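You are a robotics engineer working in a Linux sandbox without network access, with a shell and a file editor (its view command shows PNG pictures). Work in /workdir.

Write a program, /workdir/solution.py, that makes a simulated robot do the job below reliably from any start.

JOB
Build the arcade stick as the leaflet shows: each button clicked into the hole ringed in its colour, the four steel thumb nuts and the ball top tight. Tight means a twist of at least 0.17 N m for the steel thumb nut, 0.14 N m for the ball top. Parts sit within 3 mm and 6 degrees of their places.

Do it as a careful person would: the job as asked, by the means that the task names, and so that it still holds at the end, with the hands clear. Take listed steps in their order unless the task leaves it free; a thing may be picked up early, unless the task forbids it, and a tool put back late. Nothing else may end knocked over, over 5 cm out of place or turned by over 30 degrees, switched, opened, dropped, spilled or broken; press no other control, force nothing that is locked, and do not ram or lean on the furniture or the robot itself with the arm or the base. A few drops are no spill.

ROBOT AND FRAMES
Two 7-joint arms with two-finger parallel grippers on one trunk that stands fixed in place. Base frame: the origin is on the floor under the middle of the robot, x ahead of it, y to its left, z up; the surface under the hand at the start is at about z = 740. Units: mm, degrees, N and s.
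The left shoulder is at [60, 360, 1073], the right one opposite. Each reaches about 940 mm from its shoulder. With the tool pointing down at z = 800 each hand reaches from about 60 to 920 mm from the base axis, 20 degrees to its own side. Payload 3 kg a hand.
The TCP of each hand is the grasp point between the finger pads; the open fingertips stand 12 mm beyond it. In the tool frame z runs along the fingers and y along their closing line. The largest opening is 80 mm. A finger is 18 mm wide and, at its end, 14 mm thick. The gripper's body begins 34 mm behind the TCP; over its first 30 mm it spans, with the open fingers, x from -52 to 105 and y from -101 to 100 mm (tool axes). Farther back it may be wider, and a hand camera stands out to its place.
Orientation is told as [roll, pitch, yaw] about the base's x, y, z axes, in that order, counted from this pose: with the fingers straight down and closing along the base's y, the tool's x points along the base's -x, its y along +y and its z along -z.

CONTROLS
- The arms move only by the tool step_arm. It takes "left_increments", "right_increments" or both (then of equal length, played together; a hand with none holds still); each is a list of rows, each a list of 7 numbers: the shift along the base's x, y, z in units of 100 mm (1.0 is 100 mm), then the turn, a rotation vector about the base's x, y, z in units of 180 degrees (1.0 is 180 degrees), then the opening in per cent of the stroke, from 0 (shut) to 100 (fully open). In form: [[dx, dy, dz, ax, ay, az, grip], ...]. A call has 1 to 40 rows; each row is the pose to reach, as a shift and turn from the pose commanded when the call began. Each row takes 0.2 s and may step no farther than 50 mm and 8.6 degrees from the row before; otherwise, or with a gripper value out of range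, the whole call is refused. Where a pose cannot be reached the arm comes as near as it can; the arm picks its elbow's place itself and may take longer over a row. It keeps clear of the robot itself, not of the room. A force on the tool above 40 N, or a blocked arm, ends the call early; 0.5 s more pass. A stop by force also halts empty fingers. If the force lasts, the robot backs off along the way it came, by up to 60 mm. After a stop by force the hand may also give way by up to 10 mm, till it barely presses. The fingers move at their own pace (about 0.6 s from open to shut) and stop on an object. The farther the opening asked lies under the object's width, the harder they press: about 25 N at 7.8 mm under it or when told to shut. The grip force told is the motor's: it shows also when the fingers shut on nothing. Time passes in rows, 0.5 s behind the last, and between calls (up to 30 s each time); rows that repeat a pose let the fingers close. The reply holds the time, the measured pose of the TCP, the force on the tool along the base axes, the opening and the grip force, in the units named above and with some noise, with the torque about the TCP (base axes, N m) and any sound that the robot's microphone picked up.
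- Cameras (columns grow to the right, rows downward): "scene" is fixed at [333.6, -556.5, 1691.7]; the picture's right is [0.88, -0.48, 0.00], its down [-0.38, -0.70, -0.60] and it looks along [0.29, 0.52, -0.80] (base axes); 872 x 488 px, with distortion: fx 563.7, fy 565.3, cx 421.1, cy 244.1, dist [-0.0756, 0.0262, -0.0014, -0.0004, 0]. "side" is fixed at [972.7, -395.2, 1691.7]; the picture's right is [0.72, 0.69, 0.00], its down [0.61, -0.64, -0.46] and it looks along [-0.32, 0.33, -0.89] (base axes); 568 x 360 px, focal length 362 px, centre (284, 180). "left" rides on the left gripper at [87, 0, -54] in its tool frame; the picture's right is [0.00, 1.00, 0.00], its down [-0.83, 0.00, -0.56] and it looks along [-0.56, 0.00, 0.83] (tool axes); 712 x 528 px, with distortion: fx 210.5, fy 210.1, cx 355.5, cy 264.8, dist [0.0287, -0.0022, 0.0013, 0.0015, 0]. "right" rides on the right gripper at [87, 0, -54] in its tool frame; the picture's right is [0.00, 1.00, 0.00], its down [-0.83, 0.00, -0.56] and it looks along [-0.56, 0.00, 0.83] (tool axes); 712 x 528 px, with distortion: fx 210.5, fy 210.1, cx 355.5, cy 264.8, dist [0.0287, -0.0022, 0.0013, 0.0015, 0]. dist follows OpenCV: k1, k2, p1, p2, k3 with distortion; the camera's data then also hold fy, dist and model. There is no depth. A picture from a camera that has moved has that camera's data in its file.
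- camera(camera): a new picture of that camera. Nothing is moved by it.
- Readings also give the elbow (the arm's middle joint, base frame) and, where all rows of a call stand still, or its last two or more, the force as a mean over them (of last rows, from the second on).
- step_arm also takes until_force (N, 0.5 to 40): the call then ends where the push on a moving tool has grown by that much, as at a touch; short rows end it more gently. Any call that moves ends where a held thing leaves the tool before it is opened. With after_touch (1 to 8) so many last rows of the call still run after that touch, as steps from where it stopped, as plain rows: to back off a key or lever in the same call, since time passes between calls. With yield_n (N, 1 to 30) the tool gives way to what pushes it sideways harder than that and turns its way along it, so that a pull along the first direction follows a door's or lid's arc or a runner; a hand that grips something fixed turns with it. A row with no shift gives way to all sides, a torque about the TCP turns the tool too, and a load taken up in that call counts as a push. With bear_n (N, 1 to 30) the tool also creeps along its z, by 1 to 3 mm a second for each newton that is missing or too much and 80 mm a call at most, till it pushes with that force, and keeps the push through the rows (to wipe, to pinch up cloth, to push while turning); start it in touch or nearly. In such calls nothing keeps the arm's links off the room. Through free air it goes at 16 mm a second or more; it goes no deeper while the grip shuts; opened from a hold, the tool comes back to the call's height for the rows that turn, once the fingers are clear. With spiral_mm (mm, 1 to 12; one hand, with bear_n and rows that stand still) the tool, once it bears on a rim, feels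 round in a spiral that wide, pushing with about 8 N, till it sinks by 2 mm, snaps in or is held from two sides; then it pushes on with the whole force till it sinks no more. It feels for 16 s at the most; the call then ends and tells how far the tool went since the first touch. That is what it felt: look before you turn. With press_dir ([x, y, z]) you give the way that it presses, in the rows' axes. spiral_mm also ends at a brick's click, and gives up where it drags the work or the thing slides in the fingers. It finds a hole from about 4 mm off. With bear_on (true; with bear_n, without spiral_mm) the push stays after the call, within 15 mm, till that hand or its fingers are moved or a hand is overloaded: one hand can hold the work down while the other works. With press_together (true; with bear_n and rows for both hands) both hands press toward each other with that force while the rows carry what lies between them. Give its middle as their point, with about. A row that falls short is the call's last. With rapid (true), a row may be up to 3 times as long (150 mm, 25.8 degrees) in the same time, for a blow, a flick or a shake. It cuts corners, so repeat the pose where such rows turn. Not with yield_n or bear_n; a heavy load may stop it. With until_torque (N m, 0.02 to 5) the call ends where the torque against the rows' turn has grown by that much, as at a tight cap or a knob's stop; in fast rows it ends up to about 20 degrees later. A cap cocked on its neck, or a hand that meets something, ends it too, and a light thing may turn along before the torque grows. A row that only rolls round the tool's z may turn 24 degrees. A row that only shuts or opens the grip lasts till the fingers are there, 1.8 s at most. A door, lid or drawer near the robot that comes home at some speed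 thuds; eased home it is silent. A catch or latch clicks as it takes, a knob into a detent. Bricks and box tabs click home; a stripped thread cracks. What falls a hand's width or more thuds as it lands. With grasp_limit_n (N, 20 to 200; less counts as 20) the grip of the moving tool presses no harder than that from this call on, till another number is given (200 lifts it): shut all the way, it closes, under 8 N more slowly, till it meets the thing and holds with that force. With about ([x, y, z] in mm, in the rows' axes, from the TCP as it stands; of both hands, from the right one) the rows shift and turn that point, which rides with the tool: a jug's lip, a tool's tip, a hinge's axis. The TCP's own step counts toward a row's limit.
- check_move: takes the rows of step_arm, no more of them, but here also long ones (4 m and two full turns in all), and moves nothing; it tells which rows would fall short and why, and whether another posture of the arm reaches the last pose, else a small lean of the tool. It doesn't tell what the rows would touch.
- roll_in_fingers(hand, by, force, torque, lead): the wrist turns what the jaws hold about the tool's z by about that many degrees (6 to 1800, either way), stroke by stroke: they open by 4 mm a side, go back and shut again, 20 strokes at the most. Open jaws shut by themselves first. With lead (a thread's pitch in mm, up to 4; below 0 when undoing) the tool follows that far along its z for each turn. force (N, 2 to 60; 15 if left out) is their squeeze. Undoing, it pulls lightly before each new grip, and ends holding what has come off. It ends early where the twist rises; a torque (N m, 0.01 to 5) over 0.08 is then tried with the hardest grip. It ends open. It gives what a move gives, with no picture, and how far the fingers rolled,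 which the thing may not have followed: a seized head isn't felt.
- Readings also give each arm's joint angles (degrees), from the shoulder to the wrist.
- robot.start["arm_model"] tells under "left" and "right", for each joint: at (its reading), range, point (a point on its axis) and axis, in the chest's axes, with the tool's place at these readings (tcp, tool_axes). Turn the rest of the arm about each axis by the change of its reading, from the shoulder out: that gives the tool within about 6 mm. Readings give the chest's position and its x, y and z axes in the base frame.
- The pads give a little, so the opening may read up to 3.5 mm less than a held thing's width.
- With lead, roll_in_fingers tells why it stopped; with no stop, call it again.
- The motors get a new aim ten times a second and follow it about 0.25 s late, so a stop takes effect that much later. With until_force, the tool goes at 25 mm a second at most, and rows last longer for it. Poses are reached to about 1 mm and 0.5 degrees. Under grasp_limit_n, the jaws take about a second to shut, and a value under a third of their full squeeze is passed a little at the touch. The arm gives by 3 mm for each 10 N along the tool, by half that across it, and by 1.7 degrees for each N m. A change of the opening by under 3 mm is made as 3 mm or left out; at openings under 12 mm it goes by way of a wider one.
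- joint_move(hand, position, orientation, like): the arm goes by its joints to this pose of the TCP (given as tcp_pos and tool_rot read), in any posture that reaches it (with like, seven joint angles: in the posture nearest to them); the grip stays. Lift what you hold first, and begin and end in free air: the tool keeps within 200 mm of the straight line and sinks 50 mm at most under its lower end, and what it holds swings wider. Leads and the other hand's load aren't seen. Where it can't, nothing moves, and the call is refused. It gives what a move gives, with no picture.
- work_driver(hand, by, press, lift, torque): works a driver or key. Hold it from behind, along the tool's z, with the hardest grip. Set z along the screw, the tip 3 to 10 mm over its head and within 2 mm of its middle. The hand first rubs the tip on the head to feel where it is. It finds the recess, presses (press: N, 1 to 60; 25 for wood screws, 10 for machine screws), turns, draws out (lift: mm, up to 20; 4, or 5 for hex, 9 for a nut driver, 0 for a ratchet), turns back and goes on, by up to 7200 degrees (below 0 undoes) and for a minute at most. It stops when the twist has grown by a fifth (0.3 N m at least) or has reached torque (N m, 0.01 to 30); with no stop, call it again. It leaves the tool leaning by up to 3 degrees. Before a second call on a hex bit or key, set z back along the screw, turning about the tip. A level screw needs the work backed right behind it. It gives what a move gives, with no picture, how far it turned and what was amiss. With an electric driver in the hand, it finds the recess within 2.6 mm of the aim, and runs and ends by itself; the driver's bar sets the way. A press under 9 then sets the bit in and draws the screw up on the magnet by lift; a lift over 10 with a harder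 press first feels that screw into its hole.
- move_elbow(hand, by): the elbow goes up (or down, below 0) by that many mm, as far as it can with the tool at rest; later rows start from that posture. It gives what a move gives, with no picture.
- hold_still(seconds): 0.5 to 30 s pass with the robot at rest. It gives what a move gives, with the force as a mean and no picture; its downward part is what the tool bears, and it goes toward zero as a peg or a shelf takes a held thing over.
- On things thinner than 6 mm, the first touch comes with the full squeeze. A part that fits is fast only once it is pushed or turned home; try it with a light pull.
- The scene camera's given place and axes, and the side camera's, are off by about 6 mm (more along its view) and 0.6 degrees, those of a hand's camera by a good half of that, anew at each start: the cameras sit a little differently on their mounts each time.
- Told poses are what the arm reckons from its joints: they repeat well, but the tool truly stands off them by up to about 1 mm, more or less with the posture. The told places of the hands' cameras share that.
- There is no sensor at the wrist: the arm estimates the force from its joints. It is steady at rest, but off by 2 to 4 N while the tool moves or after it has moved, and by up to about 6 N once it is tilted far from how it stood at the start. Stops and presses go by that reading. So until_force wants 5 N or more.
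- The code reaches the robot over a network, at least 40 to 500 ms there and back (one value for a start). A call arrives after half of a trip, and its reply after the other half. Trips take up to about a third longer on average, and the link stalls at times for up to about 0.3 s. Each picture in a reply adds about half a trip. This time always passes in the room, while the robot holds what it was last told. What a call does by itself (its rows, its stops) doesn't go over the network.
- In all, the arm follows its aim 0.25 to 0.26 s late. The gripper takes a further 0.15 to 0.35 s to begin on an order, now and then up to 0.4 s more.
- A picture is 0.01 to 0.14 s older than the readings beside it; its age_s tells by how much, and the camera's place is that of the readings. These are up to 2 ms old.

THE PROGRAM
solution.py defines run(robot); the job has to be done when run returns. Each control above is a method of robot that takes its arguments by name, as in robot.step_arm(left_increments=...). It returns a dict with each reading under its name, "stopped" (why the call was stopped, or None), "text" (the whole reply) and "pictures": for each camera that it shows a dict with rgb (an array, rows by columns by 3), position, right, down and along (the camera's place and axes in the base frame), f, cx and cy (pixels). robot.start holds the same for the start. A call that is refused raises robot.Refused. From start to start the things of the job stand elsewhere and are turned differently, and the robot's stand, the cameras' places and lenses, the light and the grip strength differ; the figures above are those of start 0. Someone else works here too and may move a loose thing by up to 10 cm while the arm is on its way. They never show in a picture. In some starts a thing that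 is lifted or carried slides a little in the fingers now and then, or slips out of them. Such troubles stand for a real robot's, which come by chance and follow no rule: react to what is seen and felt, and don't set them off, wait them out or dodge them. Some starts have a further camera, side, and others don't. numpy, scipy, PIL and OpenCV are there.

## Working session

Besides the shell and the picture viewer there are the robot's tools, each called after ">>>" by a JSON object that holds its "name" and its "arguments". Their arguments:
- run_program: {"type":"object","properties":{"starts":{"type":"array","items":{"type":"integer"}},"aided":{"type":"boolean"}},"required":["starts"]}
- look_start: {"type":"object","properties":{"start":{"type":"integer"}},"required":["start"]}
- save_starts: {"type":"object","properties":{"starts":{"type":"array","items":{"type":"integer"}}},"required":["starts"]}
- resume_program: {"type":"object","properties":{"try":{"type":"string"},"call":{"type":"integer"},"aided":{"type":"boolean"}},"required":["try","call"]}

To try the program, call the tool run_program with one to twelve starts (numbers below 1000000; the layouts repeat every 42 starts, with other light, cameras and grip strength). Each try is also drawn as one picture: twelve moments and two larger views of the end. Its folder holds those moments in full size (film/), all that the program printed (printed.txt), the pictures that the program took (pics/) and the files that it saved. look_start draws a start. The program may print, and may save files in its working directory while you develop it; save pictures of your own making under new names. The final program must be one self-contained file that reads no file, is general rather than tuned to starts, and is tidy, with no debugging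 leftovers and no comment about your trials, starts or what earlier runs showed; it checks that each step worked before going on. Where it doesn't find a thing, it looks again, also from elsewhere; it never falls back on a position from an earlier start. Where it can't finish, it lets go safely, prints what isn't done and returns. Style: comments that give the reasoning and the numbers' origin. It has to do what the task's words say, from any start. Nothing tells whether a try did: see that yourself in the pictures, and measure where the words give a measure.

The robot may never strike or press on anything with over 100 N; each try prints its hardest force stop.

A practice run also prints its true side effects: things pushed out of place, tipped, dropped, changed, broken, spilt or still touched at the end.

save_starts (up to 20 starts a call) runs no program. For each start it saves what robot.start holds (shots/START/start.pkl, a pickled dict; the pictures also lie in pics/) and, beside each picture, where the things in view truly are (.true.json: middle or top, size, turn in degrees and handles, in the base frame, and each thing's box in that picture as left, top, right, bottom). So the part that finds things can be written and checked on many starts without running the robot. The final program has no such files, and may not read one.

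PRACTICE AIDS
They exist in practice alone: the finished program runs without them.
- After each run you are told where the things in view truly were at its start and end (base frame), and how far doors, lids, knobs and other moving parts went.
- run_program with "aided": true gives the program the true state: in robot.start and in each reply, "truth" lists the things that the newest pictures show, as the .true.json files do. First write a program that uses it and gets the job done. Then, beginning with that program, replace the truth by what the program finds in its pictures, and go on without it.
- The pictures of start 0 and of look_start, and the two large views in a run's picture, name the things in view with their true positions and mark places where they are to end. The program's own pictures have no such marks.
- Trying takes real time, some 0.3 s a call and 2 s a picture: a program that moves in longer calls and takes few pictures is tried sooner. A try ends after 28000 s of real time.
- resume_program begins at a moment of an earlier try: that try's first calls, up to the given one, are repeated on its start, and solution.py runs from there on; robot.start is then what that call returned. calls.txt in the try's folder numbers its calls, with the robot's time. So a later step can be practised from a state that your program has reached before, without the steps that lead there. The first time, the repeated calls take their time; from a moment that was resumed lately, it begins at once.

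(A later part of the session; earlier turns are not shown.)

```bash
cd /workdir/dev; cat src/c_vision.py src/d_find.py
```

```text
# ---------------------------------------------------------------- pictures

def camera_pose(picture):
    pose = shift(*picture["position"])
    pose[:3, :3] = Rotation.from_matrix(np.array([picture[k] for k in ("right", "down", "along")]).T).as_matrix()
    return pose


def tints(image):
    """Logarithms of red over green, of blue over green, and of green: shade changes only the last."""
    logs = np.log(image + 4)
    return logs[..., 0] - logs[..., 1], logs[..., 2] - logs[..., 1], logs[..., 1]


class View:
    """One picture of a hand's camera, with the tool's pose and opening at that moment."""

    def __init__(self, picture, tool, mount, opening, table_tint=None):
        self.rgb, self.tool, self.opening = np.ascontiguousarray(picture["rgb"]), tool, opening
        self.focus = np.array([picture["f"], picture.get("fy", picture["f"])], float)
        self.centre = np.array([picture["cx"], picture["cy"]]) - 0.5    # told from the pixel's corner
        self.lens = np.array(picture.get("dist", np.zeros(5)), float)
        self.image = cv2.GaussianBlur(self.rgb.astype(np.float32), (0, 0), 0.6)
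        self.fingers = finger_shape(opening)
        self.mount_at(mount)
        self.table_tint = self.commonest_tint() if table_tint is None else table_tint

    def mount_at(self, mount):
        self.camera = self.tool @ mount
        self.eye = self.camera[:3, 3]

    def from_tool(self):
        """The same picture with the tool's frame for a world, to fit what rides in the hand."""
        other = copy.copy(self)
        other.tool = np.eye(4)
        other.mount_at(inverse(self.tool) @ self.camera)
        return other

    def project(self, points):
        local = (points - self.eye) @ self.camera[:3, :3]
        depth = np.maximum(local[..., 2], 1e-3)
        x, y = local[..., 0] / depth, local[..., 1] / depth
        k1, k2, p1, p2 = self.lens[:4]
        square = np.minimum(x * x + y * y, 9)       # beyond the picture the lens's model folds back
        radial = 1 + k1 * square + k2 * square ** 2
        return self.centre + self.focus * np.stack([x * radial + 2 * p1 * x * y + p2 * (square + 2 * x * x),
                                                    y * radial + 2 * p2 * x * y + p1 * (square + 2 * y * y)], -1)

    def rays(self, pixels):
        matrix = np.array([[self.focus[0], 0, self.centre[0]], [0, self.focus[1], self.centre[1]], [0, 0, 1]])
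        flat = cv2.undistortPoints(np.asarray(pixels, float).reshape(-1, 1, 2), matrix, self.lens)[:, 0]
        return unit(np.hstack([flat, np.ones((len(flat), 1))])) @ self.camera[:3, :3].T

    def commonest_tint(self):
        """The tint that most of the table top straight under the camera has."""
        points = grid(np.arange(0, 200, 5.0), np.arange(-150, 150, 5.0), [TABLE_Z]) + [*self.eye[:2], 0]
        red, blue, _ = tints(self.sample(self.project(points[self.sees(points)])))
        samples = np.stack([red, blue], 1)
        alike = np.abs(samples[:, None] - samples).max(2) < 0.02
        return np.median(samples[alike[alike.sum(1).argmax()]], axis=0)

    def colours(self):
        """Each pixel's kind of colour, judged against the table, which cancels light and cast."""
        red, blue, green = tints(cv2.GaussianBlur(self.image, (0, 0), 0.6))
        red, blue = red - self.table_tint[0], blue - self.table_tint[1]
        height, width = red.shape
        pixels = grid(np.arange(1.5, height, 4), np.arange(1.5, width, 4))[:, ::-1]
        covered = ~self.sees(self.eye + 1000 * self.rays(pixels), grow=1.5)
        covered = cv2.resize(covered.reshape(len(np.arange(1.5, height, 4)), -1).astype(np.uint8), (width, height))
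        plain = (np.abs(red) < 0.03) & (np.abs(blue) < 0.03) & (covered == 0)
        light = green - np.percentile(green[plain] if plain.sum() > 2000 else green, 65)
        black = (light < -1.3) | ((light < -0.55) & (blue > 0.04))      # shadows keep the table's tint
        return np.select([covered > 0, red > 0.45, blue < -0.6, blue - red > 0.5, black,
                          blue > 0.04, (red > 0.08) & (blue < -0.1)],
                         [UNSEEN, RED, YELLOW, BLUE, DARK, PALE, WOOD], TABLE).astype(np.uint8)

    def colours_at(self, points):
        height, width = self.colours.shape
        pixels = np.clip(self.project(points) + 0.5, 0, [width - 1, height - 1]).astype(int)
        return self.colours[pixels[..., 1], pixels[..., 0]]         # the picture's border is UNSEEN

    def inside(self, pixels, border):
        height, width = self.rgb.shape[:2]
        return ((pixels[..., 0] > border) & (pixels[..., 0] < width - 1 - border)
                & (pixels[..., 1] > border) & (pixels[..., 1] < height - 1 - border))

    def sees(self, points, others=(), grow=1.0):
        """Which points lie in the picture, hidden neither by the gripper nor by the other parts."""
        seen = self.inside(self.project(points), 6)
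        for shape, pose in [(self.fingers, self.tool)] + [(part.shape, part.pose) for part in others]:
            back = inverse(pose)
            seen &= ~shape.hides(carry(back, points), carry(back, self.eye), grow if shape is self.fingers else -0.3)
        return seen

    def sample(self, pixels, image=None):
        image = self.image if image is None else image
        flat = pixels.reshape(len(pixels), -1, 2).astype(np.float32)
        values = cv2.remap(image, flat, None, cv2.INTER_LINEAR, borderMode=cv2.BORDER_REPLICATE)
        return values.reshape(pixels.shape[:-1] + image.shape[2:])

    def normals(self, points, ways):
        """The pixels of a curve, and the directions across it in the picture."""
        pixels = self.project(points)
        along = unit(self.project(points + 0.05 * ways) - pixels)
        return pixels, np.stack([along[:, 1], -along[:, 0]], 1)

    def edge_offsets(self, pixels, normals, reach):
        """How far across the curve the clearest edge lies (pixels), and its contrast."""
        steps = np.arange(-reach - 0.75, reach + 0.76, 0.25)
        across = pixels[:, None] + steps[None, :, None] * normals[:, None]
        along = 0.8 * np.stack([-normals[:, 1], normals[:, 0]], 1)[:, None]
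        profile = (self.sample(across - along) + self.sample(across) + self.sample(across + along)) / 3
        contrast, steps = np.linalg.norm(profile[:, 4:] - profile[:, :-4], axis=2), steps[2:-2]
        before, middle, after = contrast[:, :-2], contrast[:, 1:-1], contrast[:, 2:]
        # Of two edges the nearer one wins, unless the farther is much the clearer.
        merit = np.where((middle >= before) & (middle > after), middle, 0) / (1 + (steps[1:-1] / reach) ** 2)
        pick = np.arange(len(pixels)), merit.argmax(1)
        bend = np.minimum(before[pick] - 2 * middle[pick] + after[pick], -1e-6)
        offsets = steps[1:-1][pick[1]] + 0.125 * (before[pick] - after[pick]) / bend
        return offsets, np.where(merit[pick] > 0, middle[pick], 0)


def visible_outline(shape, pose, view, others=(), grow=1.0):
    points, ways = shape.outline(carry(inverse(pose), view.eye))
    points, ways = carry(pose, points), ways @ pose[:3, :3].T
    seen = view.sees(points, others, grow)
    return points[seen], ways[seen]


def slide(shape, pose, views, reach, others=()):
    """Tries level shifts of a model up to reach (mm) and takes the one with most edges under it."""
    shifts = grid(span(-reach, reach, 1.2), span(-reach, reach, 1.2), [0.0])
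    merit = -1e-3 * np.linalg.norm(shifts, axis=1)
    for view in views:
        points, ways = visible_outline(shape, pose, view, others)
        if len(points):
            normals, pixels = view.normals(points, ways)[1], view.project(points + shifts[:, None])
            contrast = np.linalg.norm(view.sample(pixels + 0.7 * normals) - view.sample(pixels - 0.7 * normals), axis=2)
            merit += (contrast / (contrast + 20)).sum(1)
    return shift(*shifts[merit.argmax()]) @ pose


EDGE_CONTRAST = 5.0     # grey levels a pixel; the grain stays under half of it
PER_DEGREE = np.array([1, 1, 1, *[math.pi / 180] * 3])


def edge_rows(shape, pose, view, reach, pivot, others=(), grow=1.0):
    """A row for each point of a model's outline: the pixels that it goes across itself for each mm
    of shift and each degree of turn about pivot, the pixels to the edge, and the edge's weight."""
    points, ways = visible_outline(shape, pose, view, others, grow)
    if len(points) == 0:
        return np.zeros((0, 8))
    pixels, normals = view.normals(points, ways)
    offset, contrast = view.edge_offsets(pixels, normals, reach)
    per_mm = np.stack([((view.project(points + 0.1 * axis) - pixels) * normals).sum(1) / 0.1 for axis in np.eye(3)], 1)
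    return np.column_stack([np.hstack([per_mm, np.cross(points - pivot, per_mm)]) * PER_DEGREE,
                            offset, np.where(contrast > EDGE_CONTRAST, contrast / (contrast + 15), 0)])


def solve(rows, spread, moved, reach):
    """Least squares, with Cauchy's weights against wrong edges, for unknowns that lie within about
    spread of where they began and have moved so far. Gives the next step and the share of edges found."""
    slopes, offsets, weights = rows[:, :-2], rows[:, -2], rows[:, -1]
    step, scale, firmness = 0 * moved, max(0.35, reach / 4), np.maximum(spread, 1e-4) ** -2
    for _ in range(8):
        trust = weights / (1 + ((offsets - slopes @ step) / scale) ** 2) / (2 * scale) ** 2
        step = np.linalg.solve(slopes.T @ (trust[:, None] * slopes) + np.diag(firmness),
                               slopes.T @ (trust * offsets) - moved * firmness)
    return step, np.sum((weights > 0) & (np.abs(offsets - slopes @ step) < 0.8)) / max(len(rows), 1)


def nudged(pose, step):
    return shift(*pose[:3, 3] + step[:3]) @ turn(*step[3:]) @ shift(*-pose[:3, 3]) @ pose


def fit(shape, pose, views, spread, reach=4.0, others=()):
    """Moves a model onto the edges in the views; gives its pose and the share of edges found.

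    spread: how far it may be off in x, y, z and about x, y, z (base axes). reach: in pixels.
    """
    moved = np.zeros(6)
    for width in np.geomspace(reach, 1.5, 6):
        rows = np.vstack([edge_rows(shape, pose, view, width, pose[:3, 3], others) for view in views])
        step, found = solve(rows, spread, moved, width)
        pose, moved = nudged(pose, step), moved + step
    return pose, found


# ---------------------------------------------------------------- finding things

CELL = 2.0
MAP_X, MAP_Y = np.arange(200, 1080, CELL), np.arange(-660, 660, CELL)


class Plan:
    """What the views show of level slices over the table, cell by cell."""

    def __init__(self, views):
        self.views, self.slices = views, {}

    def slice(self, height):
        """The colour that each view sees at each cell; beyond 62 degrees from plumb it sees too poorly."""
        if height not in self.slices:
            layers = np.full((len(self.views), len(MAP_X), len(MAP_Y)), UNSEEN, np.uint8)
            cells = grid(MAP_X, MAP_Y, [TABLE_Z + height])
            for layer, view in zip(layers, self.views):
                near = np.linalg.norm(cells[:, :2] - view.eye[:2], axis=1) < 1.9 * (view.eye[2] - TABLE_Z - height)
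                layer.ravel()[near] = view.colours_at(cells[near])
            self.slices[height] = layers
        return self.slices[height]

    def share(self, colours, heights):
        """Per cell, the share of sightings with one of these colours; a body fills all its heights."""
        shares = []
        for height in heights:
            layers = self.slice(height)
            shares.append(np.isin(layers, colours).sum(0) / np.maximum((layers != UNSEEN).sum(0), 1))
        return np.min(shares, axis=0).astype(np.float32)


def spots(share, ground, length, width, count, last_y):
    """The places and yaws at which a rectangle (with no width: a disc) is filled in the map
    share, and has the map ground around it."""
    rim = float(np.clip(0.25 * length, 6, 14))
    half = int((math.hypot(length, width or 0) / 2 + 1.5 * rim) / CELL)
    x, y = np.meshgrid(*[np.arange(-half, half + 1) * CELL] * 2, indexing="ij")
    best, best_yaw = np.full(share.shape, -1, np.float32), np.zeros(share.shape, np.float32)
    for yaw in np.arange(0, 180, min(15.0, 900 / length)) if width else [0.0]:
        cos, sin = math.cos(math.radians(yaw)), math.sin(math.radians(yaw))
        beyond = (np.maximum(np.abs(x * cos + y * sin) - length / 2, np.abs(y * cos - x * sin) - width / 2)
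                  if width else np.hypot(x, y) - length / 2)
        inner, outer = beyond < 0, (beyond > CELL) & (beyond < rim)
        match = cv2.filter2D(share, -1, inner / inner.sum()) * (0.1 + cv2.filter2D(ground, -1, outer / outer.sum()))
        best_yaw[match > best] = yaw
        best = np.maximum(best, match)
    found, best[:, MAP_Y > last_y] = [], -1
    while len(found) < count and best.max() > 0.15:
        i, j = np.unravel_index(best.argmax(), best.shape)
        found.append((MAP_X[i], MAP_Y[j], float(best_yaw[i, j])))
        cv2.circle(best, (int(j), int(i)), int(0.6 * max(width or length, 22) / CELL), -1.0, -1)
    return found


def body_points(part):
    """Points whose hull is the part's coloured body."""
    length, width = part.kind.size
    if width:
        return carry(part.pose, grid([-length / 2, 0, length / 2], [-width / 2, 0, width / 2], part.kind.levels))
    return carry(part.pose, part.shape.cloud)


def best_views(views, part, others=()):
    """Up to three views that see the most of a part from nearest by."""
    points = body_points(part)
    points, ranked = points[::1 + len(points) // 40], []
    for view in views:
        seen = view.sees(points, others).mean()
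        if seen > 0.4:
            ranked.append(((np.linalg.norm(view.eye - part.pose[:3, 3]) + gap(view.camera, part.pose)) / seen, view))
    ranked.sort(key=lambda pair: pair[0])
    return [view for cost, view in ranked[:3] if cost < 2 * ranked[0][0]]


def colour_match(part, view):
    """How well the part's colour fills its outline in a view and ends there, from 0 to 1."""
    pixels = np.clip(view.project(body_points(part)), -2000, 2000)
    outside = np.ones(view.colours.shape, np.uint8)
    cv2.fillConvexPoly(outside, cv2.convexHull(np.round(16 * pixels).astype(np.int32)), 0, shift=4)
    body = view.colours[(cv2.dilate(outside, np.ones((3, 3))) == 0) & (view.colours != UNSEEN)]
    away = cv2.distanceTransform(outside, cv2.DIST_L2, 3)
    around = view.colours[(away > 2) & (away < 5) & (view.colours != UNSEEN)]
    if len(body) < 12 or len(around) < 12:
        return 0.0
    main = part.kind.colours[0]
    filled = min(np.isin(body, part.kind.colours).mean(), 2.5 * np.mean(body == main))
    return float(filled * (1 - 0.6 * np.mean(around == main)))


def board_merit(views):
    """A function that rates poses of the board by the blue on its face, beside it and on its two sockets."""
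    face = grid(span(-37, 37, 7), span(-15, 15, 7), [1.7])
    face = face[np.min([solid.distance(face) for solid in BOARD.shape.solids[1:]], axis=0) > 2]
    sockets = np.concatenate([grid(span(-18, 18, 6), [-12.5], [10.7]), grid([13, 19], [5, 13], [11.7])])
    groups = face, rectangle(-42, 42, -20, 20, 1.7)[0], sockets
    points = np.concatenate(groups)
    weights = np.concatenate([np.full(len(group), weight / len(group)) for group, weight in zip(groups, (1, -1, -0.4))])
    maps = [cv2.GaussianBlur((view.colours == BLUE).astype(np.float32), (0, 0), 1.0) for view in views]

    def merit(turns, places):
        moved = points @ turns.transpose(0, 2, 1) + places[:, None]
        return sum(view.sample(view.project(moved), blue) @ weights for view, blue in zip(views, maps))
    return merit


def board_pose(place, views):
    """The board may lie any way round, and askew on the tray's rails by up to about 30 degrees.
    From each of eight yaws, a cloud of random poses is drawn in on its best, round by round."""
    merit, chance, found = board_merit(views), np.random.default_rng(0), []
    for yaw in range(0, 360, 45):
        middle, spread = np.array([*place, yaw, 0, 0]), np.diag([12.0, 12, 5, 15, 13, 13]) ** 2
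        for _ in range(12):
            tries = chance.multivariate_normal(middle, spread, 400)
            tries[:, 4:] = np.clip(tries[:, 4:], -35, 35)
            merits = merit(Rotation.from_euler("ZYX", tries[:, 3:], degrees=True).as_matrix(), tries[:, :3])
            best = tries[np.argsort(-merits)[:50]]
            middle, spread = best.mean(0), 1.3 * np.cov(best.T)
        found.append((merits.max(), *middle))
    _, x, y, z, yaw, pitch, roll = max(found)
    return upright(x, y, z, yaw) @ turn(0, pitch, 0) @ turn(roll, 0, 0)


def examine(kind, pose, views, reach=6.0, others=()):
    """Fits a kind of part near a pose, and scores how much it looks like one."""
    views = best_views(views, Part(kind, pose), others)
    if not views:
        return Part(kind, pose, 0.0)
    tilts = kind in (BOARD, WASHER) and len(views) > 1      # these two may lie askew on the tray
    spread = (reach, reach, 8, 15, 15) if tilts else (reach, reach, 0.5, 0.1, 0.1)
    spread += (8 if kind.size[1] else 0,)
    pose = slide(kind.shape, pose, views, reach, others)
    if kind.size[1] or tilts:
        pose, _ = fit(kind.shape, pose, views, spread, 8, others)
    if kind is BOARD:       # its outline is the same after a half turn, its sockets are not
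        both = np.array([pose, pose @ turn(0, 0, 180)])
        pose = both[board_merit(views)(both[:, :3, :3], both[:, :3, 3]).argmax()]
    part = Part(kind, fit(kind.shape, pose, views, spread, 3, others)[0])
    # The arm's own errors keep the views from agreeing to a pixel, so each is scored with some slack.
    edges = [fit(kind.shape, part.pose, [view], (0.7, 0.7, 0.7, 0.3, 0.3, 0.3), 2, others)[1] for view in views]
    colours = [colour_match(part, view) for view in views]
    part.score = float(np.median(edges) * np.median(colours))
    return part


def guesses(kind, plan, screens):
    """Poses at which the plan has the colours and size of this kind of part."""
    # Beyond the panel's place, to the case's left, stands other people's work with boards of its own.
    last_y = next((part.pose[1, 3] + 430 for part in screens if part.kind is CASE), math.inf)
    if kind is BOARD:
        blue = np.max([plan.share((BLUE,), [foot]) for foot in kind.feet], axis=0)
        for x, y, _ in spots(blue, np.ones_like(blue), 70, 0, 3, last_y):      # two may be the blue buttons
            views = best_views(plan.views, Part(kind, upright(x, y, TABLE_Z + 12)), screens)
            if views:
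                yield board_pose((x, y, TABLE_Z + 12), views)
        return
    for foot in kind.feet:
        levels = [foot + level for level in kind.levels]
        nearby = cv2.blur(plan.share(kind.colours[:1], levels[-1:]), (int(kind.size[0] / 8),) * 2)
        share = np.minimum(plan.share(kind.colours, levels), 3 * nearby)
        ground = np.max([plan.share((TABLE, WOOD)[:1 if kind is TRAY else 2], [level]) for level in levels], axis=0)
        for x, y, yaw in spots(share, ground, *kind.size, kind.count + (2 if kind.size[1] else 4), last_y):
            pose = upright(x, y, TABLE_Z + foot, yaw)
            yield pose
            if kind in (CASE, PANEL, TRAY):
                yield pose @ turn(0, 0, 180)


def overlaps(part, other):
    """Whether two findings claim the same place. Only the tray carries things; the board may cover the washer."""
    if TRAY in (part.kind, other.kind) or {part.kind, other.kind} == {BOARD, WASHER}:
        return False
    for inner, outer in ((part, other), (other, part)):
        x, y, _ = np.abs(carry(inverse(outer.pose), inner.pose[:3, 3]))
        length, width = outer.kind.size
        if (x < length / 2 and y < width / 2) if width else math.hypot(x, y) < length / 2 + 3:
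            return True
    return False


GOOD_SCORE = 0.4


def find_parts(views, kinds, known=()):
    """The best findings of these kinds, no more than the kit has, clear of the known parts."""
    plan, parts = Plan(views), list(known)
    for group in ([CASE], [PANEL], KINDS[2:]):      # the two big ones first: they hide others
        screens = [part for part in parts if part.kind in (CASE, PANEL)]
        findings = [examine(kind, pose, views, 4 + kind.size[0] / 25, screens)
                    for kind in group if kind in kinds for pose in guesses(kind, plan, screens)
                    if not any(overlaps(Part(kind, pose), other) for other in parts)]
        for part in sorted(findings, key=lambda part: -part.score):
            room = sum(other.kind is part.kind for other in parts) < part.kind.count
            if room and part.score > GOOD_SCORE and not any(overlaps(part, other) for other in parts):
                parts.append(part)
    return parts[len(known):]


def find_leaflet(plan, case):
    """The leaflet faces the robot behind the case and leans back by 25 degrees. Its foot is the
    line with table before it and paper behind it."""
    foot = np.roll(plan.share((TABLE,), [0]), 2, axis=0) * np.roll(plan.share((PALE,), [0]), -2, axis=0)
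    foot = cv2.blur(foot, (int(LEAFLET.size[1] / CELL), 3))
    foot[:, np.abs(MAP_Y - case.pose[1, 3]) > 150] = foot[MAP_X < case.pose[0, 3] + 100] = 0
    i, j = np.unravel_index(foot.argmax(), foot.shape)
    if foot[i, j] < 0.25:
        return None
    pose = shift(MAP_X[i], MAP_Y[j], TABLE_Z) @ turn(0, -65, 0) @ shift(150, 0, 0)
    views = [view for view in plan.views if view.eye[0] > MAP_X[i] - 350]
    return Part(LEAFLET, fit(LEAFLET.shape, slide(LEAFLET.shape, pose, views, 15), views, (3, 3, 0, 0, 0, 0.1))[0])


def calibrate(views, case):
    """The true place of a hand's camera in the tool's frame; its told place is several mm off.

    It is fitted to the finger pads and to the case, which lies level and at one spot in all the
    views. The unknowns: the scene's shift and turn in the tool's frame, the case's shift and
    yaw, and for each view the arm's own error.
    """
    mount, near = inverse(views[0].tool) @ views[0].camera, [view for view in views if gap(view.camera, case) < 260]
    spread = np.array([5, 5, 5, 0.4, 0.4, 0.4, 8, 8, 1, 2] + [0.3, 0.3, 0.3, 0.1, 0.1, 0.1] * len(near))
    moved = 0 * spread
    for count, reach in enumerate((10, 7, 4, 6, 5, 4, 3, 2, 2, 1.5, 1.5)):
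        blocks = [np.insert(edge_rows(pad_shape(view.opening), np.eye(4), view.from_tool(), reach, 0, grow=-9),
                            [6] * (len(spread) - 6), 0, axis=1) for view in views]
        if count == 3:      # the pads alone have brought the camera near enough to look for the case
            case = slide(CASE.shape, case, near, 10)
        for k, view in enumerate(near if count >= 3 else []):
            rows = edge_rows(CASE.shape, inverse(view.tool) @ case, view.from_tool(), reach, 0)
            shifts, turns = rows[:, :3] @ view.tool[:3, :3].T, rows[:, 3:6] @ view.tool[:3, :3].T
            yaws = turns[:, 2] + shifts @ np.cross(UP, (view.tool - case)[:3, 3]) * math.pi / 180
            blocks.append(np.column_stack([rows[:, :6], shifts, yaws, np.kron(np.eye(len(near))[k], rows[:, :6]), rows[:, 6:]]))
        moved[10:] = 0
        step, _ = solve(np.vstack(blocks), spread, moved, reach)
        mount, moved = inverse(nudged(np.eye(4), step[:6])) @ mount, moved + step
        case = nudged(case, np.insert(step[6:10], 3, [0, 0]))
        for view in views:
            view.mount_at(mount)
    return mount
```

```bash
cd /workdir/dev; cat src/e_arm.py src/f_plan.py
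```

```text
# ---------------------------------------------------------------- the arms

class Trouble(Exception):
    """Something did not work out; the text says what was seen or felt."""


DOWN = np.diag([-1.0, 1.0, -1.0, 1.0])      # the tool's axes when it points down with yaw 0
REACH = 714.0       # from the shoulder to the wrist, 2 mm short of a stretched arm
YAW_PLAY = 152.0    # the last joint turns 164 degrees either way from its middle


def tool_pose(aim):
    """An aim is x, y, z, the lean about the base's x and y, and a yaw that counts whole turns."""
    return shift(*aim[:3]) @ turn(aim[3], aim[4], 0) @ turn(0, 0, aim[5]) @ DOWN


def raised(pose, height):
    return shift(0, 0, height) @ pose


def at_height(pose, z):
    return raised(pose, z - pose[2, 3])


class Arm:
    def __init__(self, robot, name):
        self.robot, self.name, self.reply = robot, name, robot.start
        self.side = 1 if name == "left" else -1
        self.shoulder = np.array(robot.start["chest position"]) + [60, 360 * self.side, 0]
        self.aim, self.opening = self.aim_for(self.told()), float(self.read("grip_width"))
        self.mount = self.told_mount = inverse(self.told()) @ camera_pose(robot.start["pictures"][name])
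        self.table_tint = None
        self.held = None        # the part in the fingers, with its pose in the tool's frame
        self.held_width = 0.0

    def read(self, key):
        return np.array(self.reply[f"{self.name}_{key}"], float)

    def told(self):
        pose = shift(*self.read("tcp_pos"))
        pose[:3, :3] = Rotation.from_euler("xyz", self.read("tool_rot"), degrees=True).as_matrix()
        return pose @ DOWN

    @property
    def pose(self):
        return tool_pose(self.aim)

    def stretch(self, pose):
        """How far the wrist is from the shoulder: it lies 207 behind the TCP and 88 off the tool's axis."""
        x, y, z = (self.shoulder - pose[:3, 3]) @ pose[:3, :3]
        return math.hypot(math.hypot(x, y) - 88, z + 207)

    def twist(self, pose):
        """About how far the last joint is from the middle of its range. The forearm is taken to
        come from the shoulder's side, and to slope down the more the elbow is bent."""
        x, y, _ = (self.shoulder + UP * 2 * max(0, REACH - self.stretch(pose)) - pose[:3, 3]) @ pose[:3, :3]
        return wrap(math.degrees(math.atan2(y, x)) + 45 * self.side)

    def aim_for(self, pose):
        level, (x, y, _) = pose @ DOWN, pose[:3, 3] - self.shoulder
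        lean = unit(np.array([-level[1, 2], level[0, 2]])) * tilt_of(level)
        wound = math.degrees(math.atan2(y, x)) - 45 * self.side + self.twist(pose)
        return np.array([*pose[:3, 3], *lean, wound + wrap(yaw_of(level) - wound)])

    def overreach(self, pose):
        """Below 0 where the arm should get there, and stays clear of where the other one is parked."""
        return max(self.stretch(pose) - REACH, abs(self.twist(pose)) - YAW_PLAY - 8, -250 - pose[1, 3] * self.side)

    def can_follow(self, poses):
        """Asks the robot, which knows its joints' ends, whether a whole way is in reach."""
        aims = self.rows_to(poses, 40)
        steps = self.steps([(aim, self.opening) for aim in aims[::-1][::1 + len(aims) // 40][::-1]])
        return "every row is in reach" in self.robot.check_move(**steps)["text"]

    def drawn_in(self, pose, reach):
        """The pose, moved back along x until the arm stretches no farther than this."""
        while self.stretch(pose) > reach and pose[0, 3] > 300:
            pose = shift(-4, 0, 0) @ pose
        return pose

    def steps(self, rows):
        back = inverse(self.pose)
        steps = [[*(aim[:3] - self.aim[:3]) / 100, *rotvec_of(tool_pose(aim) @ back) / 180, opening / 0.8]
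                 for aim, opening in rows]
        return {self.name + "_increments": np.array(steps).tolist()}

    def play(self, rows, **guards):
        """Plays (aim, opening) rows. Gives why they were cut short, or None."""
        for first in range(0, len(rows), 40):
            batch = rows[first:first + 40]
            self.reply = self.robot.step_arm(**self.steps(batch), **guards)
            self.aim, self.opening = batch[-1]
            error = inverse(self.pose) @ self.told()
            short = np.linalg.norm(error[:3, 3]) > 6 or np.linalg.norm(rotvec_of(error)) > 4
            if self.reply["stopped"] or short:
                self.aim = self.aim_for(self.told())
                return self.reply["stopped"] or "the arm fell short"
        return None

    def rows_to(self, poses, pace):
        """Rows of at most pace mm and 8.4 degrees."""
        rows, start = [], self.aim
        for end in map(self.aim_for, poses):
            way = end - start
            count = math.ceil(max(np.linalg.norm(way[:3]) / pace, (np.linalg.norm(way[3:5]) + abs(way[5])) / 8.4))
            rows += [start + way * (k + 1) / count for k in range(count)]
            start = end
        return rows or [start]

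    def move(self, *poses, opening=None, pace=40.0, rest=0):
        """Goes through free air by these poses, and stands still for rest rows."""
        aims = self.rows_to(poses, pace)
        why = self.play([(aim, self.opening if opening is None else opening) for aim in aims + aims[-1:] * rest])
        if why:
            raise Trouble(f"the {self.name} arm was stopped on its way: {why}")

    def lift_elbow(self):
        """Near the shoulder the elbow swings aside and stays there, till a joint runs out of range."""
        if abs(self.read("joint angles")[2]) > 45:
            self.reply = self.robot.move_elbow(hand=self.name, by=200)

    def settle(self, pose):
        """Goes to a pose and makes up for the last tenths of a millimetre, which friction leaves."""
        self.move(pose, pace=10, rest=1)
        if gap(self.told(), pose) > 0.25:
            self.aim[:2] = self.told()[:2, 3]
            self.move(pose, rest=1)

    def touch(self, pose, force=6.0, pace=1.0):
        """Goes toward a pose till it meets something. Gives how much of the way is left."""
        self.play([(aim, self.opening) for aim in self.rows_to([pose], pace)], until_force=force)
        return float((pose[:3, 3] - self.told()[:3, 3]) @ pose[:3, 2])

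    def grip(self, opening):
        """Moves the fingers alone, and gives the opening that they come to."""
        self.play([(self.aim, opening)] * 4)
        return float(self.read("grip_width"))

    def look(self):
        picture = self.robot.camera(camera=self.name)["pictures"][self.name]
        tool = camera_pose(picture) @ inverse(self.told_mount)
        view = View(picture, tool, self.mount, float(self.read("grip_width")), self.table_tint)
        self.table_tint = view.table_tint
        return view


# ---------------------------------------------------------------- choosing grasps

ANY_YAW = tuple(range(0, 360, 15))
SOME_LEAN = tuple(range(-20, 21, 5))


@dataclasses.dataclass
class Grip:
    """A way to hold a part that lets it be set in."""
    place: tuple            # the TCP in the part's frame
    width: float            # what the shut fingers read
    opening: float          # the opening to go down with, and to let go
    yaws: tuple = ANY_YAW
    leans: tuple = (0,)     # about the closing line, for reach or room

    def hold(self, yaw, lean):
        """The tool in the part's frame. It leans about a point 5 mm up the pads, and rises
        where a finger's corner would come down on what lies under the part."""
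        x, y, z = self.place
        angle, floor = math.radians(abs(lean)), min(z - TIP, 3)
        pivot = max(z - TIP + 5, floor + 5 * math.cos(angle) + 9 * math.sin(angle))
        return upright(x, y, pivot, yaw) @ turn(0, lean, 0) @ shift(0, 0, TIP - 5) @ DOWN


GRIPS = {
    BOARD: [Grip((0, 0, 12.6), 34.9, 46, (0, 180))],
    LEVER: [Grip((0, 0, 62), 8.8, 26, leans=SOME_LEAN)],
    PANEL: [Grip((1, -5, 4), 20.2, 32, (55.6, 235.6))],       # the web between two holes at its middle
    NUT: [Grip((0, 0, 13.2), 21.3, 32)],
    # Held by its plunger, a button is pushed home by the fingertips on its flange.
    SMALL_BUTTON: [Grip((0, 0, 37), 18, 25)],
    **{kind: [Grip((0, 0, 37), 23.2, 30)] for kind in BUTTONS.values()},
    SLEEVE: [Grip((0, 0, 32), 12.8, 24, leans=SOME_LEAN)],
    WASHER: [Grip((0, 0, 9), 36.4, 48, leans=SOME_LEAN), Grip((0, 0, 12), 36.4, 48)],   # off its peg, or off the table
    BALL: [Grip((0, 0, 19.7), 31.9, 44)],
}

# The gripper's rounded body in four steps, the block on its back, the camera in two, and the wrist.
HAND = [Box(-15, 15, -93, 93, -100, -34), Box(-18, 18, -102, 102, -100, -38), Box(-24, 24, -104, 104, -100, -48),
        Box(-32, 32, -104, 104, -100, -64), Box(-53, 0, -21, 21, -100, -45), Box(74, 98, -16, 16, -100, -49),
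        Box(0, 106, -16, 16, -130, -58), Box(-80, 80, -80, 80, -300, -100)]
LEAST_ROOM = 2.0        # twice the usual error of a found part
MOST_DROP = 4.0         # a part may be let go this far over the table, where the fingertips reach below it
BARRED = 100.0          # a cost that no usable grasp comes near


def skyline(parts):
    """The highest point of these parts over every 2 mm cell: all that a hand from above can meet."""
    points = np.concatenate([carry(part.pose, part.shape.cloud) for part in parts])
    points = points[np.argsort(-points[:, 2])]
    return points[np.unique(np.round(points[:, :2] / 2) @ [1, 10000], return_index=True)[1]]


def lowest(tool, boxes):
    return min(carry(tool, box.corners)[:, 2].min() for box in boxes)


def room(tool, opening, obstacles):
    """The least gap between the gripper and the table or obstacles, up to 25 mm.

    The fingertips may come right down to what lies under them. The body is given 3 mm extra,
    since the things that it passes over are known less well.
    """
    fingers, local = finger_boxes(opening), carry(inverse(tool), obstacles)
    local = local[(local[:, 2] < TIP + 0.3) & (np.abs(local[:, :2]).max(1) < 131)]
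    near = local[(np.abs(local[:, 0]) < 34) & (np.abs(local[:, 1]) < opening / 2 + 52)]
    high = local[local[:, 2] < -6]
    return min(*(box.distance(near).min(initial=25) for box in fingers),
               *(box.distance(high).min(initial=28) - 3 for box in HAND),
               lowest(tool, HAND) - TABLE_Z, 10 * (lowest(tool, fingers) - TABLE_Z + 0.5))


def pinch(cloud, tool):
    """What the fingers get hold of when they shut on a cloud of points with the tool about here.

    Gives the tool centred on it, the width, and a flaw that is 0 for a square hold at the
    pads' middle and 3 or more where the thing might squirt out or be missed.
    """
    local = carry(inverse(tool), cloud)
    swept = local[(np.abs(local[:, 0]) < 10.5) & (local[:, 2] > -6.5) & (local[:, 2] < TIP + 1)]
    sure = swept[(np.abs(swept[:, 0]) < 7.5) & (swept[:, 2] > -3.5) & (swept[:, 2] < TIP - 2.5)]
    if len(sure) < 2 or np.ptp(sure[:, 1]) < 5:
        return tool, 0.0, math.inf
    low, high = sure[:, 1].min(), sure[:, 1].max()
    sides = [sure[np.abs(sure[:, 1] - face) < 1][:, ::2] for face in (low, high)]       # where each pad touches
    askew = np.linalg.norm(sides[0][:, None] - sides[1], axis=2).min() / (high - low)
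    astray = max(np.linalg.norm(side.mean(0) - [0, 3]) for side in sides)
    flaw = 8 * askew + (np.ptp(swept[:, 1]) - (high - low)) + (astray / 5) ** 2
    return tool @ shift(0, (low + high) / 2, 0), high - low, flaw


@dataclasses.dataclass
class Grasp:
    cost: float
    arm: Arm
    part: Part
    hold: np.ndarray        # the tool in the part's frame
    width: float
    opening: float
    mounts: bool            # a Grip; other grasps only take the part to a better spot
    target: np.ndarray = None

    @property
    def tool(self):
        return self.part.pose @ self.hold

    @property
    def standoff(self):
        """How far back along its z the tool has the fingertips 10 mm clear of the part."""
        local = carry(inverse(self.hold), self.part.shape.cloud)
        return TIP + 10 - local[np.abs(local[:, 0]) < 15, 2].min()


class Planner:
    """Rates ways to take a part by reach and room. shunned: tool poses at which a grasp has failed."""

    def __init__(self, arms, part, others, shunned, way_out=np.eye(4)):
        self.arms, self.part, self.shunned, self.way_out = arms, part, shunned, way_out
        self.obstacles, self.known = skyline(others), {}
        self.nearby = self.obstacles[np.linalg.norm(self.obstacles - part.pose[:3, 3], axis=1) < 220]

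    def cost(self, arm, tool, opening, obstacles):
        """Under BARRED where the pose will do; beyond that it still tells how much is amiss."""
        amiss = arm.overreach(tool)
        if amiss > 12:
            return math.inf
        space, stretch, twist = room(tool, opening, obstacles), arm.stretch(tool), abs(arm.twist(tool))
        amiss = max(amiss, 0) + max(LEAST_ROOM - space, 0)
        return (10 / max(space, LEAST_ROOM) + max(0, stretch - 660) / 30 + 0.3 * (twist / YAW_PLAY) ** 4
                + max(0, twist - 135) / 10 + (BARRED + amiss) * (amiss > 0))

    def rated(self, arm, hold, width, opening, mounts, extra):
        tool = self.part.pose @ hold
        failures = sum(gap(tool, bad) < 25 and np.linalg.norm(rotvec_of(inverse(bad) @ tool)) < 25 for bad in self.shunned)
        cost = self.cost(arm, tool, opening, self.nearby) + extra + 3 * failures
        if cost < BARRED and gap(self.way_out, np.eye(4)) > 0:
            cost += self.cost(arm, self.way_out @ tool, width + 2, self.nearby)
        return Grasp(cost, arm, self.part, hold, width, opening, mounts)

    def grips(self):
        for grip, arm in itertools.product(GRIPS[self.part.kind], self.arms):
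            for yaw, lean in itertools.product(grip.yaws, grip.leans):
                yield self.rated(arm, grip.hold(yaw, lean), grip.width, grip.opening, True, abs(lean) / 6)

    def pinches(self):
        """Any hold will do to set a part aside. Holds are drawn at random, and the best are varied.

        A hold is the pads' middle, and the hand's yaw, its lean about the closing line and its roll.
        """
        chance, cloud = np.random.default_rng(len(self.shunned)), carry(self.part.pose, self.part.shape.cloud)
        back, tried, lies = inverse(self.part.pose), [], self.lies()

        def rate(draw):
            tool = upright(*draw[:4]) @ turn(0, draw[4], 0) @ turn(draw[5], 0, 0) @ shift(0, 0, 3) @ DOWN
            arms = [arm for arm in self.arms if arm.overreach(tool) < 30]
            tool, width, flaw = pinch(cloud, tool) if arms else (tool, 0, math.inf)
            if flaw < 8 and width < 68:
                below = max(0, -max(lowest(lie @ back @ tool, finger_boxes(round(width + 9))) for lie in lies))
                extra = (flaw + below / 2 + BARRED * (flaw > 3 or below > MOST_DROP) + abs(draw[4]) / 15
                         + abs(draw[5]) / 6 + np.linalg.norm(tool[:2, 3] - cloud[:, :2].mean(0)) / 25)
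                tried.extend((self.rated(arm, back @ tool, width - 0.8, round(width + 9), False, extra), draw) for arm in arms)

        for _ in range(5000):
            rate(np.array([*chance.choice(cloud) + chance.normal(0, 2, 3), chance.uniform(0, 360),
                           chance.uniform(-40, 55), chance.normal(0, 12)]))
        for scale in (1, 1, 0.7, 0.7, 0.4, 0.4):
            for _, draw in sorted(tried, key=lambda pair: pair[0].cost)[:40] * 6:
                rate(draw + scale * chance.normal(0, [2, 2, 1.5, 6, 5, 4]))
        return [grasp for grasp, _ in tried]

    def lies(self):
        """How the part may be stood on the plane z = 0. It may keep a little of its tilt: it then falls flat."""
        lying = self.part.pose
        axis, most = unit(np.cross(UP, lying[:3, 2])), min(tilt_of(lying), 25 if self.part.kind is BOARD else 10)
        poses = [turn(*(tilt - tilt_of(lying)) * axis) @ shift(*-lying[:3, 3]) @ lying
                 for tilt in span(0, most if most > 5 else 0, 12)]
        return [raised(pose, -carry(pose, self.part.shape.cloud)[:, 2].min()) for pose in poses]

    def rests(self, spot):
        return [upright(*spot, TABLE_Z, yaw) @ lie for lie in self.lies() for yaw in range(0, 360, 30)]

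    def errands(self, grasps, targets):
        """The best of these grasps, each with the target that suits its arm best."""
        for grasp in sorted(grasps, key=lambda grasp: grasp.cost)[:80]:
            if grasp.cost < BARRED:
                more, index = min((self.end_cost(grasp, target @ grasp.hold) + tilt_of(target) / 10, k)
                                  for k, target in enumerate(targets))
                if more < BARRED:
                    yield dataclasses.replace(grasp, cost=grasp.cost + more, target=targets[index])

    def end_cost(self, grasp, tool):
        drop = min(MOST_DROP, max(0, TABLE_Z - lowest(tool, finger_boxes(grasp.opening))))
        key = grasp.arm.name, grasp.opening, (np.round(tool, 2) + 0.0).tobytes()
            self.known[key] = self.cost(grasp.arm, raised(tool, drop), grasp.opening, self.obstacles) + drop / 2

    def has_way(self, grasp):
        """Whether the hand also has room on its way down to the part, up with it and down to the target."""
        ways = [grasp.tool @ shift(0, 0, -grasp.standoff * share) for share in (0.5, 1)]
        ways += [raised(end, z) for end in (ways[1], self.way_out @ grasp.tool, grasp.target @ grasp.hold) for z in (12, 25, 50)]
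        return all(room(tool, grasp.opening, self.obstacles) >= LEAST_ROOM for tool in ways)
```

```bash
cd /workdir/dev; cat src/g_bench.py
```

```text
# ---------------------------------------------------------------- handling things on the bench

TRAVEL_Z = TABLE_Z + 150    # a carried lever clears the studs, and a carried sleeve the lever
PEER_Z = TABLE_Z + 110      # the empty fingertips clear the lever's tip by 11 mm

# Where the hands look from, counted from the case: the small parts lie to its right. Each begins
# over bare table, which gives its camera the tint that all colours are judged against.
LOOKS = {"right": [(-220, -100), (-220, -370), (0, -370), (170, -330), (130, -110), (0, -20)],
         "left": [(-220, 130), (20, 290), (130, 130), (20, 20)]}
SWEEPS = [(-20, -60, 150, 90), (-70, 40, 150, 170), (0, 0, 170, 0)]     # later looks: shift, height and yaw


class Bench:
    """What stands where, and how to see, fetch and put down things without touching others."""

    def __init__(self, robot):
        self.robot = robot
        self.arms = [Arm(robot, "right"), Arm(robot, "left")]
        self.built = []         # the case, and the parts that are in it
        self.fixtures = []      # leaflet, tray and the panel's rest
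        self.loose = []
        self.shunned = []
        self.bare = None        # the map of bare table
        self.turning_x = math.inf       # up to here a hand may turn freely before the leaflet
        self.at_work = None
        self.sweeps = itertools.cycle(SWEEPS)

    # ------------------------------------------------------------ getting about

    def park(self, arm):
        self.route(arm, upright(330, 560 * arm.side, TABLE_Z + 340) @ DOWN, 80)

    def hand_over_to(self, arm):
        """One arm works at a time; the other waits far out on its own side."""
        if self.at_work not in (None, arm):
            self.park(self.at_work)
        self.at_work = arm

    def travel(self, arm, pose, opening=None):
        self.hand_over_to(arm)
        self.route(arm, pose, opening)

    def way(self, arm, start, goal):
        """Up, back from the leaflet and from the end of the reach, across, out and down."""
        ends = [at_height(end, max(end[2, 3], TRAVEL_Z)) for end in (start, goal)]
        reach = REACH - (14 if max(tilt_of(end @ DOWN) for end in ends) < 3 else 110)
        inner = [arm.drawn_in(shift(min(0, self.turning_x - end[0, 3]), 0, 0) @ end, reach) for end in ends]
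        return [arm.drawn_in(ends[0], REACH), *inner, arm.drawn_in(ends[1], REACH), goal]

    def route(self, arm, pose, opening):
        if arm.aim[2] < TRAVEL_Z - 1:       # gently out from between things, with the fingers as they are
            arm.move(raised(arm.pose, min(25, TRAVEL_Z - arm.aim[2])), pace=8)
        arm.lift_elbow()
        arm.move(*self.way(arm, arm.pose, pose), opening=opening, pace=40 if arm.held is None else 25, rest=1)

    def peer(self, arm, tool, z, opening=None):
        """A picture from as nearly over a tool's pose as there is room: the camera rides 87 mm before the TCP."""
        obstacles, way = skyline(self.fixtures), unit(tool[:2, 0])
        for back in (87, 65, 45, 0):
            pose = at_height(shift(*-back * way, 0) @ tool, z)
            if back == 0 or (arm.overreach(pose) < 0 and room(pose, 80, obstacles) > 8):
                self.travel(arm, arm.drawn_in(pose, REACH), opening)
                return arm.look()

    # ------------------------------------------------------------ finding things

    def look_from(self, arm, x, y, height, yaw, opening=79):
        pose = arm.drawn_in(upright(max(x, 370), y, TABLE_Z + height, yaw) @ DOWN, REACH - 14)
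        twist = arm.twist(pose)
        self.travel(arm, pose @ turn(0, 0, twist - np.clip(twist, -135, 135)), opening)
        return arm.look()

    def find_case(self):
        views = []
        for y in (-80, 120, -280):
            views += [self.look_from(self.arms[0], x, y, 190, 0) for x in (420, 580)]
            found = find_parts(views, [CASE])
            if found:
                return found[0]
        raise Trouble("no case is to be seen")

    def survey(self):
        """The first look round: finds the case, trues up both cameras on it and maps the bench."""
        for arm in self.arms:
            self.park(arm)
        case, views = self.find_case(), []
        x, y = case.pose[:2, 3]
        for arm in self.arms:
            openings = itertools.cycle((12, 46, 79))    # the pads tell most when seen at several openings
            level = [self.look_from(arm, x + dx, y + dy, 180, 0, next(openings)) for dx, dy in LOOKS[arm.name]]
            turned = [self.look_from(arm, x + dx, y + dy * arm.side, 140, yaw * arm.side, next(openings))
                      for dx, dy, yaw in ((-30, 40, 50), (-30, 40, -80), (70, 90, -165))]   # the last is over the tray
            arm.mount = calibrate(turned + level, case.pose)
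            views += turned + level
        self.built = [examine(CASE, case.pose, views)]
        plan = Plan(views)
        leaflet = find_leaflet(plan, self.built[0])
        if leaflet is None:
            raise Trouble("the leaflet is not to be seen, so the room behind the case is unknown")
        self.fixtures, self.bare = [leaflet], plan.share((TABLE,), [0]) > 0.5
        self.turning_x = carry(leaflet.pose, [-150, 0, 0])[0] - 45
        self.take_stock(views)
        if self.missing():
            self.search()

    def take_stock(self, views):
        """Forgets the loose parts that these views show to be gone, and adds those that they show."""
        self.loose = [part for part in self.loose if not best_views(views, part, self.screens(part))
                      or examine(part.kind, part.pose, views, 2, self.screens(part)).score > GOOD_SCORE]
        for part in find_parts(views, self.missing(), self.others(None)):
            (self.fixtures if part.kind is TRAY else self.loose).append(part)

    def missing(self):
        return [kind for kind in KINDS if kind.count > sum(part.kind is kind for part in self.others(None))]

    def search(self):
        """Looks over the whole bench anew, from other places and sides each time."""
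        (x, y), (dx, dy, height, yaw) = self.built[0].pose[:2, 3], next(self.sweeps)
        self.take_stock([self.look_from(arm, x + u + dx, y + v - dy * arm.side, height, -yaw * arm.side)
                         for arm in self.arms for u, v in LOOKS[arm.name]])

    def stock(self, kind):
        for sweeps_left in range(len(SWEEPS), -1, -1):
            parts = [part for part in self.loose if part.kind is kind]
            if parts:
                return parts
            if sweeps_left:
                self.search()
        raise Trouble(f"no loose {kind.name} is to be seen")

    def others(self, part):
        return [other for other in self.built + self.fixtures + self.loose if other is not part]

    def screens(self, part):
        """The things near a part that may hide some of it."""
        return [other for other in self.others(part) if other.kind not in (TRAY, LEAFLET, PANEL_REST)
                and gap(other.pose, part.pose) < 70 + (other.kind.size[0] + part.kind.size[0]) / 2]

    def follow(self, part, views, reach):
        """Brings a loose part's pose up to date from close pictures. Gives whether it is about where it was."""
        seen = examine(part.kind, part.pose, views, reach, self.screens(part))
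        if seen.score < 0.3:
            self.loose.remove(part)
            self.loose += find_parts(views, [part.kind], self.others(None))
            return False
        moved, part.pose = carry(inverse(part.pose) @ seen.pose, part.shape.cloud) - part.shape.cloud, seen.pose
        return np.linalg.norm(moved, axis=1).max() < 6

    # ------------------------------------------------------------ picking up and putting down

    def best_grasp(self, parts, targets=None, ignored=()):
        """The cheapest grasp that gets one of these parts to one of the targets, or with none to a free spot."""
        errands = []
        for part in parts:
            others = [other for other in self.others(part) if other not in ignored]
            planner = Planner(self.arms, part, others, self.shunned, self.way_out(part))
            found = (planner.errands(planner.grips(), targets) if targets
                     else planner.errands(planner.pinches(), list(planner.rests(self.free_spot(part)))))
            errands += [(grasp, planner) for grasp in found]
        for grasp, planner in sorted(errands, key=lambda pair: pair[0].cost + 0.3 * (pair[0].arm is not self.at_work)):
            arm, end = grasp.arm, raised(grasp.target @ grasp.hold, 4)
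            if planner.has_way(grasp):
                self.hand_over_to(arm)
                if arm.can_follow(self.way(arm, arm.pose, grasp.tool) + self.way(arm, grasp.tool, end)):
                    return grasp
        return None

    def free_spot(self, part):
        """The roomiest piece of bare table before the case, where both arms reach."""
        obstacles, (x, y) = skyline(self.others(part))[::3, :2], self.built[0].pose[:2, 3]
        spots = grid(x + span(-230, -150, 20), span(-200, 200, 20))
        margin = cv2.distanceTransform(self.bare.astype(np.uint8), cv2.DIST_L2, 3) * CELL
        cells = np.round((spots - [MAP_X[0], MAP_Y[0]]) / CELL).astype(int)
        free = np.minimum(margin[tuple(cells.T)] + 30, [np.linalg.norm(obstacles - spot, axis=1).min() for spot in spots])
        return spots[np.argmax(np.minimum(free, 120) - 0.1 * np.abs(spots[:, 1]))]

    def known(self, kind):
        return next((part for part in self.others(None) if part.kind is kind), None)

    def way_out(self, part):
        """The level shift that draws the board clear of the washer, which a straight lift might fling off."""
        tray, washer = self.known(TRAY), self.known(WASHER)
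        if part.kind is not BOARD or not (tray or washer):
            return np.eye(4)
        peg = (washer.pose[:3, 3] if washer else carry(tray.pose, WASHER_PEG))[:2]
        cloud, way = carry(part.pose, part.shape.cloud)[:, :2], unit(part.pose[:2, 3] - peg)
        return next(shift(*far * way, 0) for far in itertools.count(0, 6)
                    if np.linalg.norm(cloud + far * way - peg, axis=1).min() > 21)

    def next_grasp(self, kind, targets):
        """A grasp that mounts a part; else one that sets it aside, or first what is in its way."""
        parts = self.stock(kind)
        grasp = self.best_grasp(parts, targets)
        for part in parts:
            grasp = grasp or self.best_grasp([part])
        if grasp is None:
            wish = self.best_grasp(parts[:1], ignored=self.loose)
            if wish:
                grasp = self.best_grasp([min((other for other in self.loose if other is not wish.part),
                                             key=lambda other: room(wish.tool, wish.opening, skyline([other])))])
        if grasp is None:
            raise Trouble(f"there is no way to grasp the {kind.name}")
        return grasp

    def fetch(self, kind, targets):
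        """Takes up a part so that it can be set in at one of the targets. Gives the grasp."""
        for _ in range(8):
            grasp = self.next_grasp(kind, targets)
            if self.pick(grasp):
                if grasp.mounts:
                    return grasp
                self.put_down(grasp.arm, grasp.target @ grasp.hold, grasp.opening)
        raise Trouble(f"the {kind.name} can't be got into a good grip")

    def pick(self, grasp):
        """Gives False, with the hand empty, where the part isn't as the grasp was planned for."""
        arm, part, planned = grasp.arm, grasp.part, grasp.tool
        views = [self.peer(arm, planned, PEER_Z, grasp.opening)]
        if not self.follow(part, views, 8):
            return False
        # The second picture, from just over the part, crosses the first and so fixes its height too.
        standoff = shift(0, 0, -grasp.standoff)
        over = shift(*grasp.tool[:3, 3] - planned[:3, 3]) @ planned @ standoff
        arm.move(arm.drawn_in(at_height(over, max(PEER_Z, over[2, 3])), REACH), over, pace=20, rest=2)
        views.append(arm.look())
        if not self.follow(part, views, 2):
            return False
        # A pinch keeps the slant that was checked for room; a grip has to match the part's.
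        tool = grasp.tool if grasp.mounts else shift(*grasp.tool[:3, 3] - planned[:3, 3]) @ planned
        width = self.clasp(grasp, tool)
        self.loose.remove(part)
        view = arm.look()
        arm.held, arm.held_width = Part(part.kind, inverse(view.tool) @ part.pose), width
        if grasp.mounts:
            arm.held.pose[1, 3] = inverse(grasp.hold)[1, 3]     # the fingers have drawn it to their middle
            self.fit_held(arm, view, (1, 0.4, 0.1, 0.1, 0.1, 2 if part.kind.size[1] else 0))
        if gap(self.way_out(part), np.eye(4)) > 0:
            arm.move(raised(self.way_out(part) @ arm.pose, 1), pace=3)
        return True

    def clasp(self, grasp, tool):
        """Goes the last stretch along the fingers and shuts them. Gives their width."""
        arm, name = grasp.arm, grasp.part.kind.name
        self.shunned.append(tool)
        arm.settle(tool @ shift(0, 0, -grasp.standoff))
        if arm.touch(tool, pace=2) > 3:
            raise Trouble(f"the fingers met something on their way down to the {name}")
        width = arm.grip(0)
        if abs(width - grasp.width) > (2 if grasp.mounts else 3.5):
            raise Trouble(f"the fingers read {width:.1f} mm on the {name}")
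        self.shunned.pop()
        return width

    def fit_held(self, arm, view, spread, reach=3):
        held = arm.held
        held.pose, held.score = fit(held.shape, held.pose, [view.from_tool()], spread, reach)

    def feel_held(self, arm):
        if arm.read("grip_width") < arm.held_width / 2:
            kind, arm.held = arm.held.kind, None
            raise Trouble(f"the {kind.name} has slipped out of the fingers")

    def let_go(self, arm, opening):
        arm.move(raised(arm.pose, 0.5), opening=opening, rest=3)
        part, arm.held = Part(arm.held.kind, arm.told() @ arm.held.pose), None
        return part

    def put_down(self, arm, tool, opening):
        self.travel(arm, raised(tool, 45))
        self.feel_held(arm)
        arm.move(raised(tool, 16), pace=8)
        arm.touch(raised(tool, -8))
        part = self.let_go(arm, opening)
        part.pose = upright(*part.pose[:2, 3], TABLE_Z, yaw_of(part.pose))
        self.loose.append(part)
```

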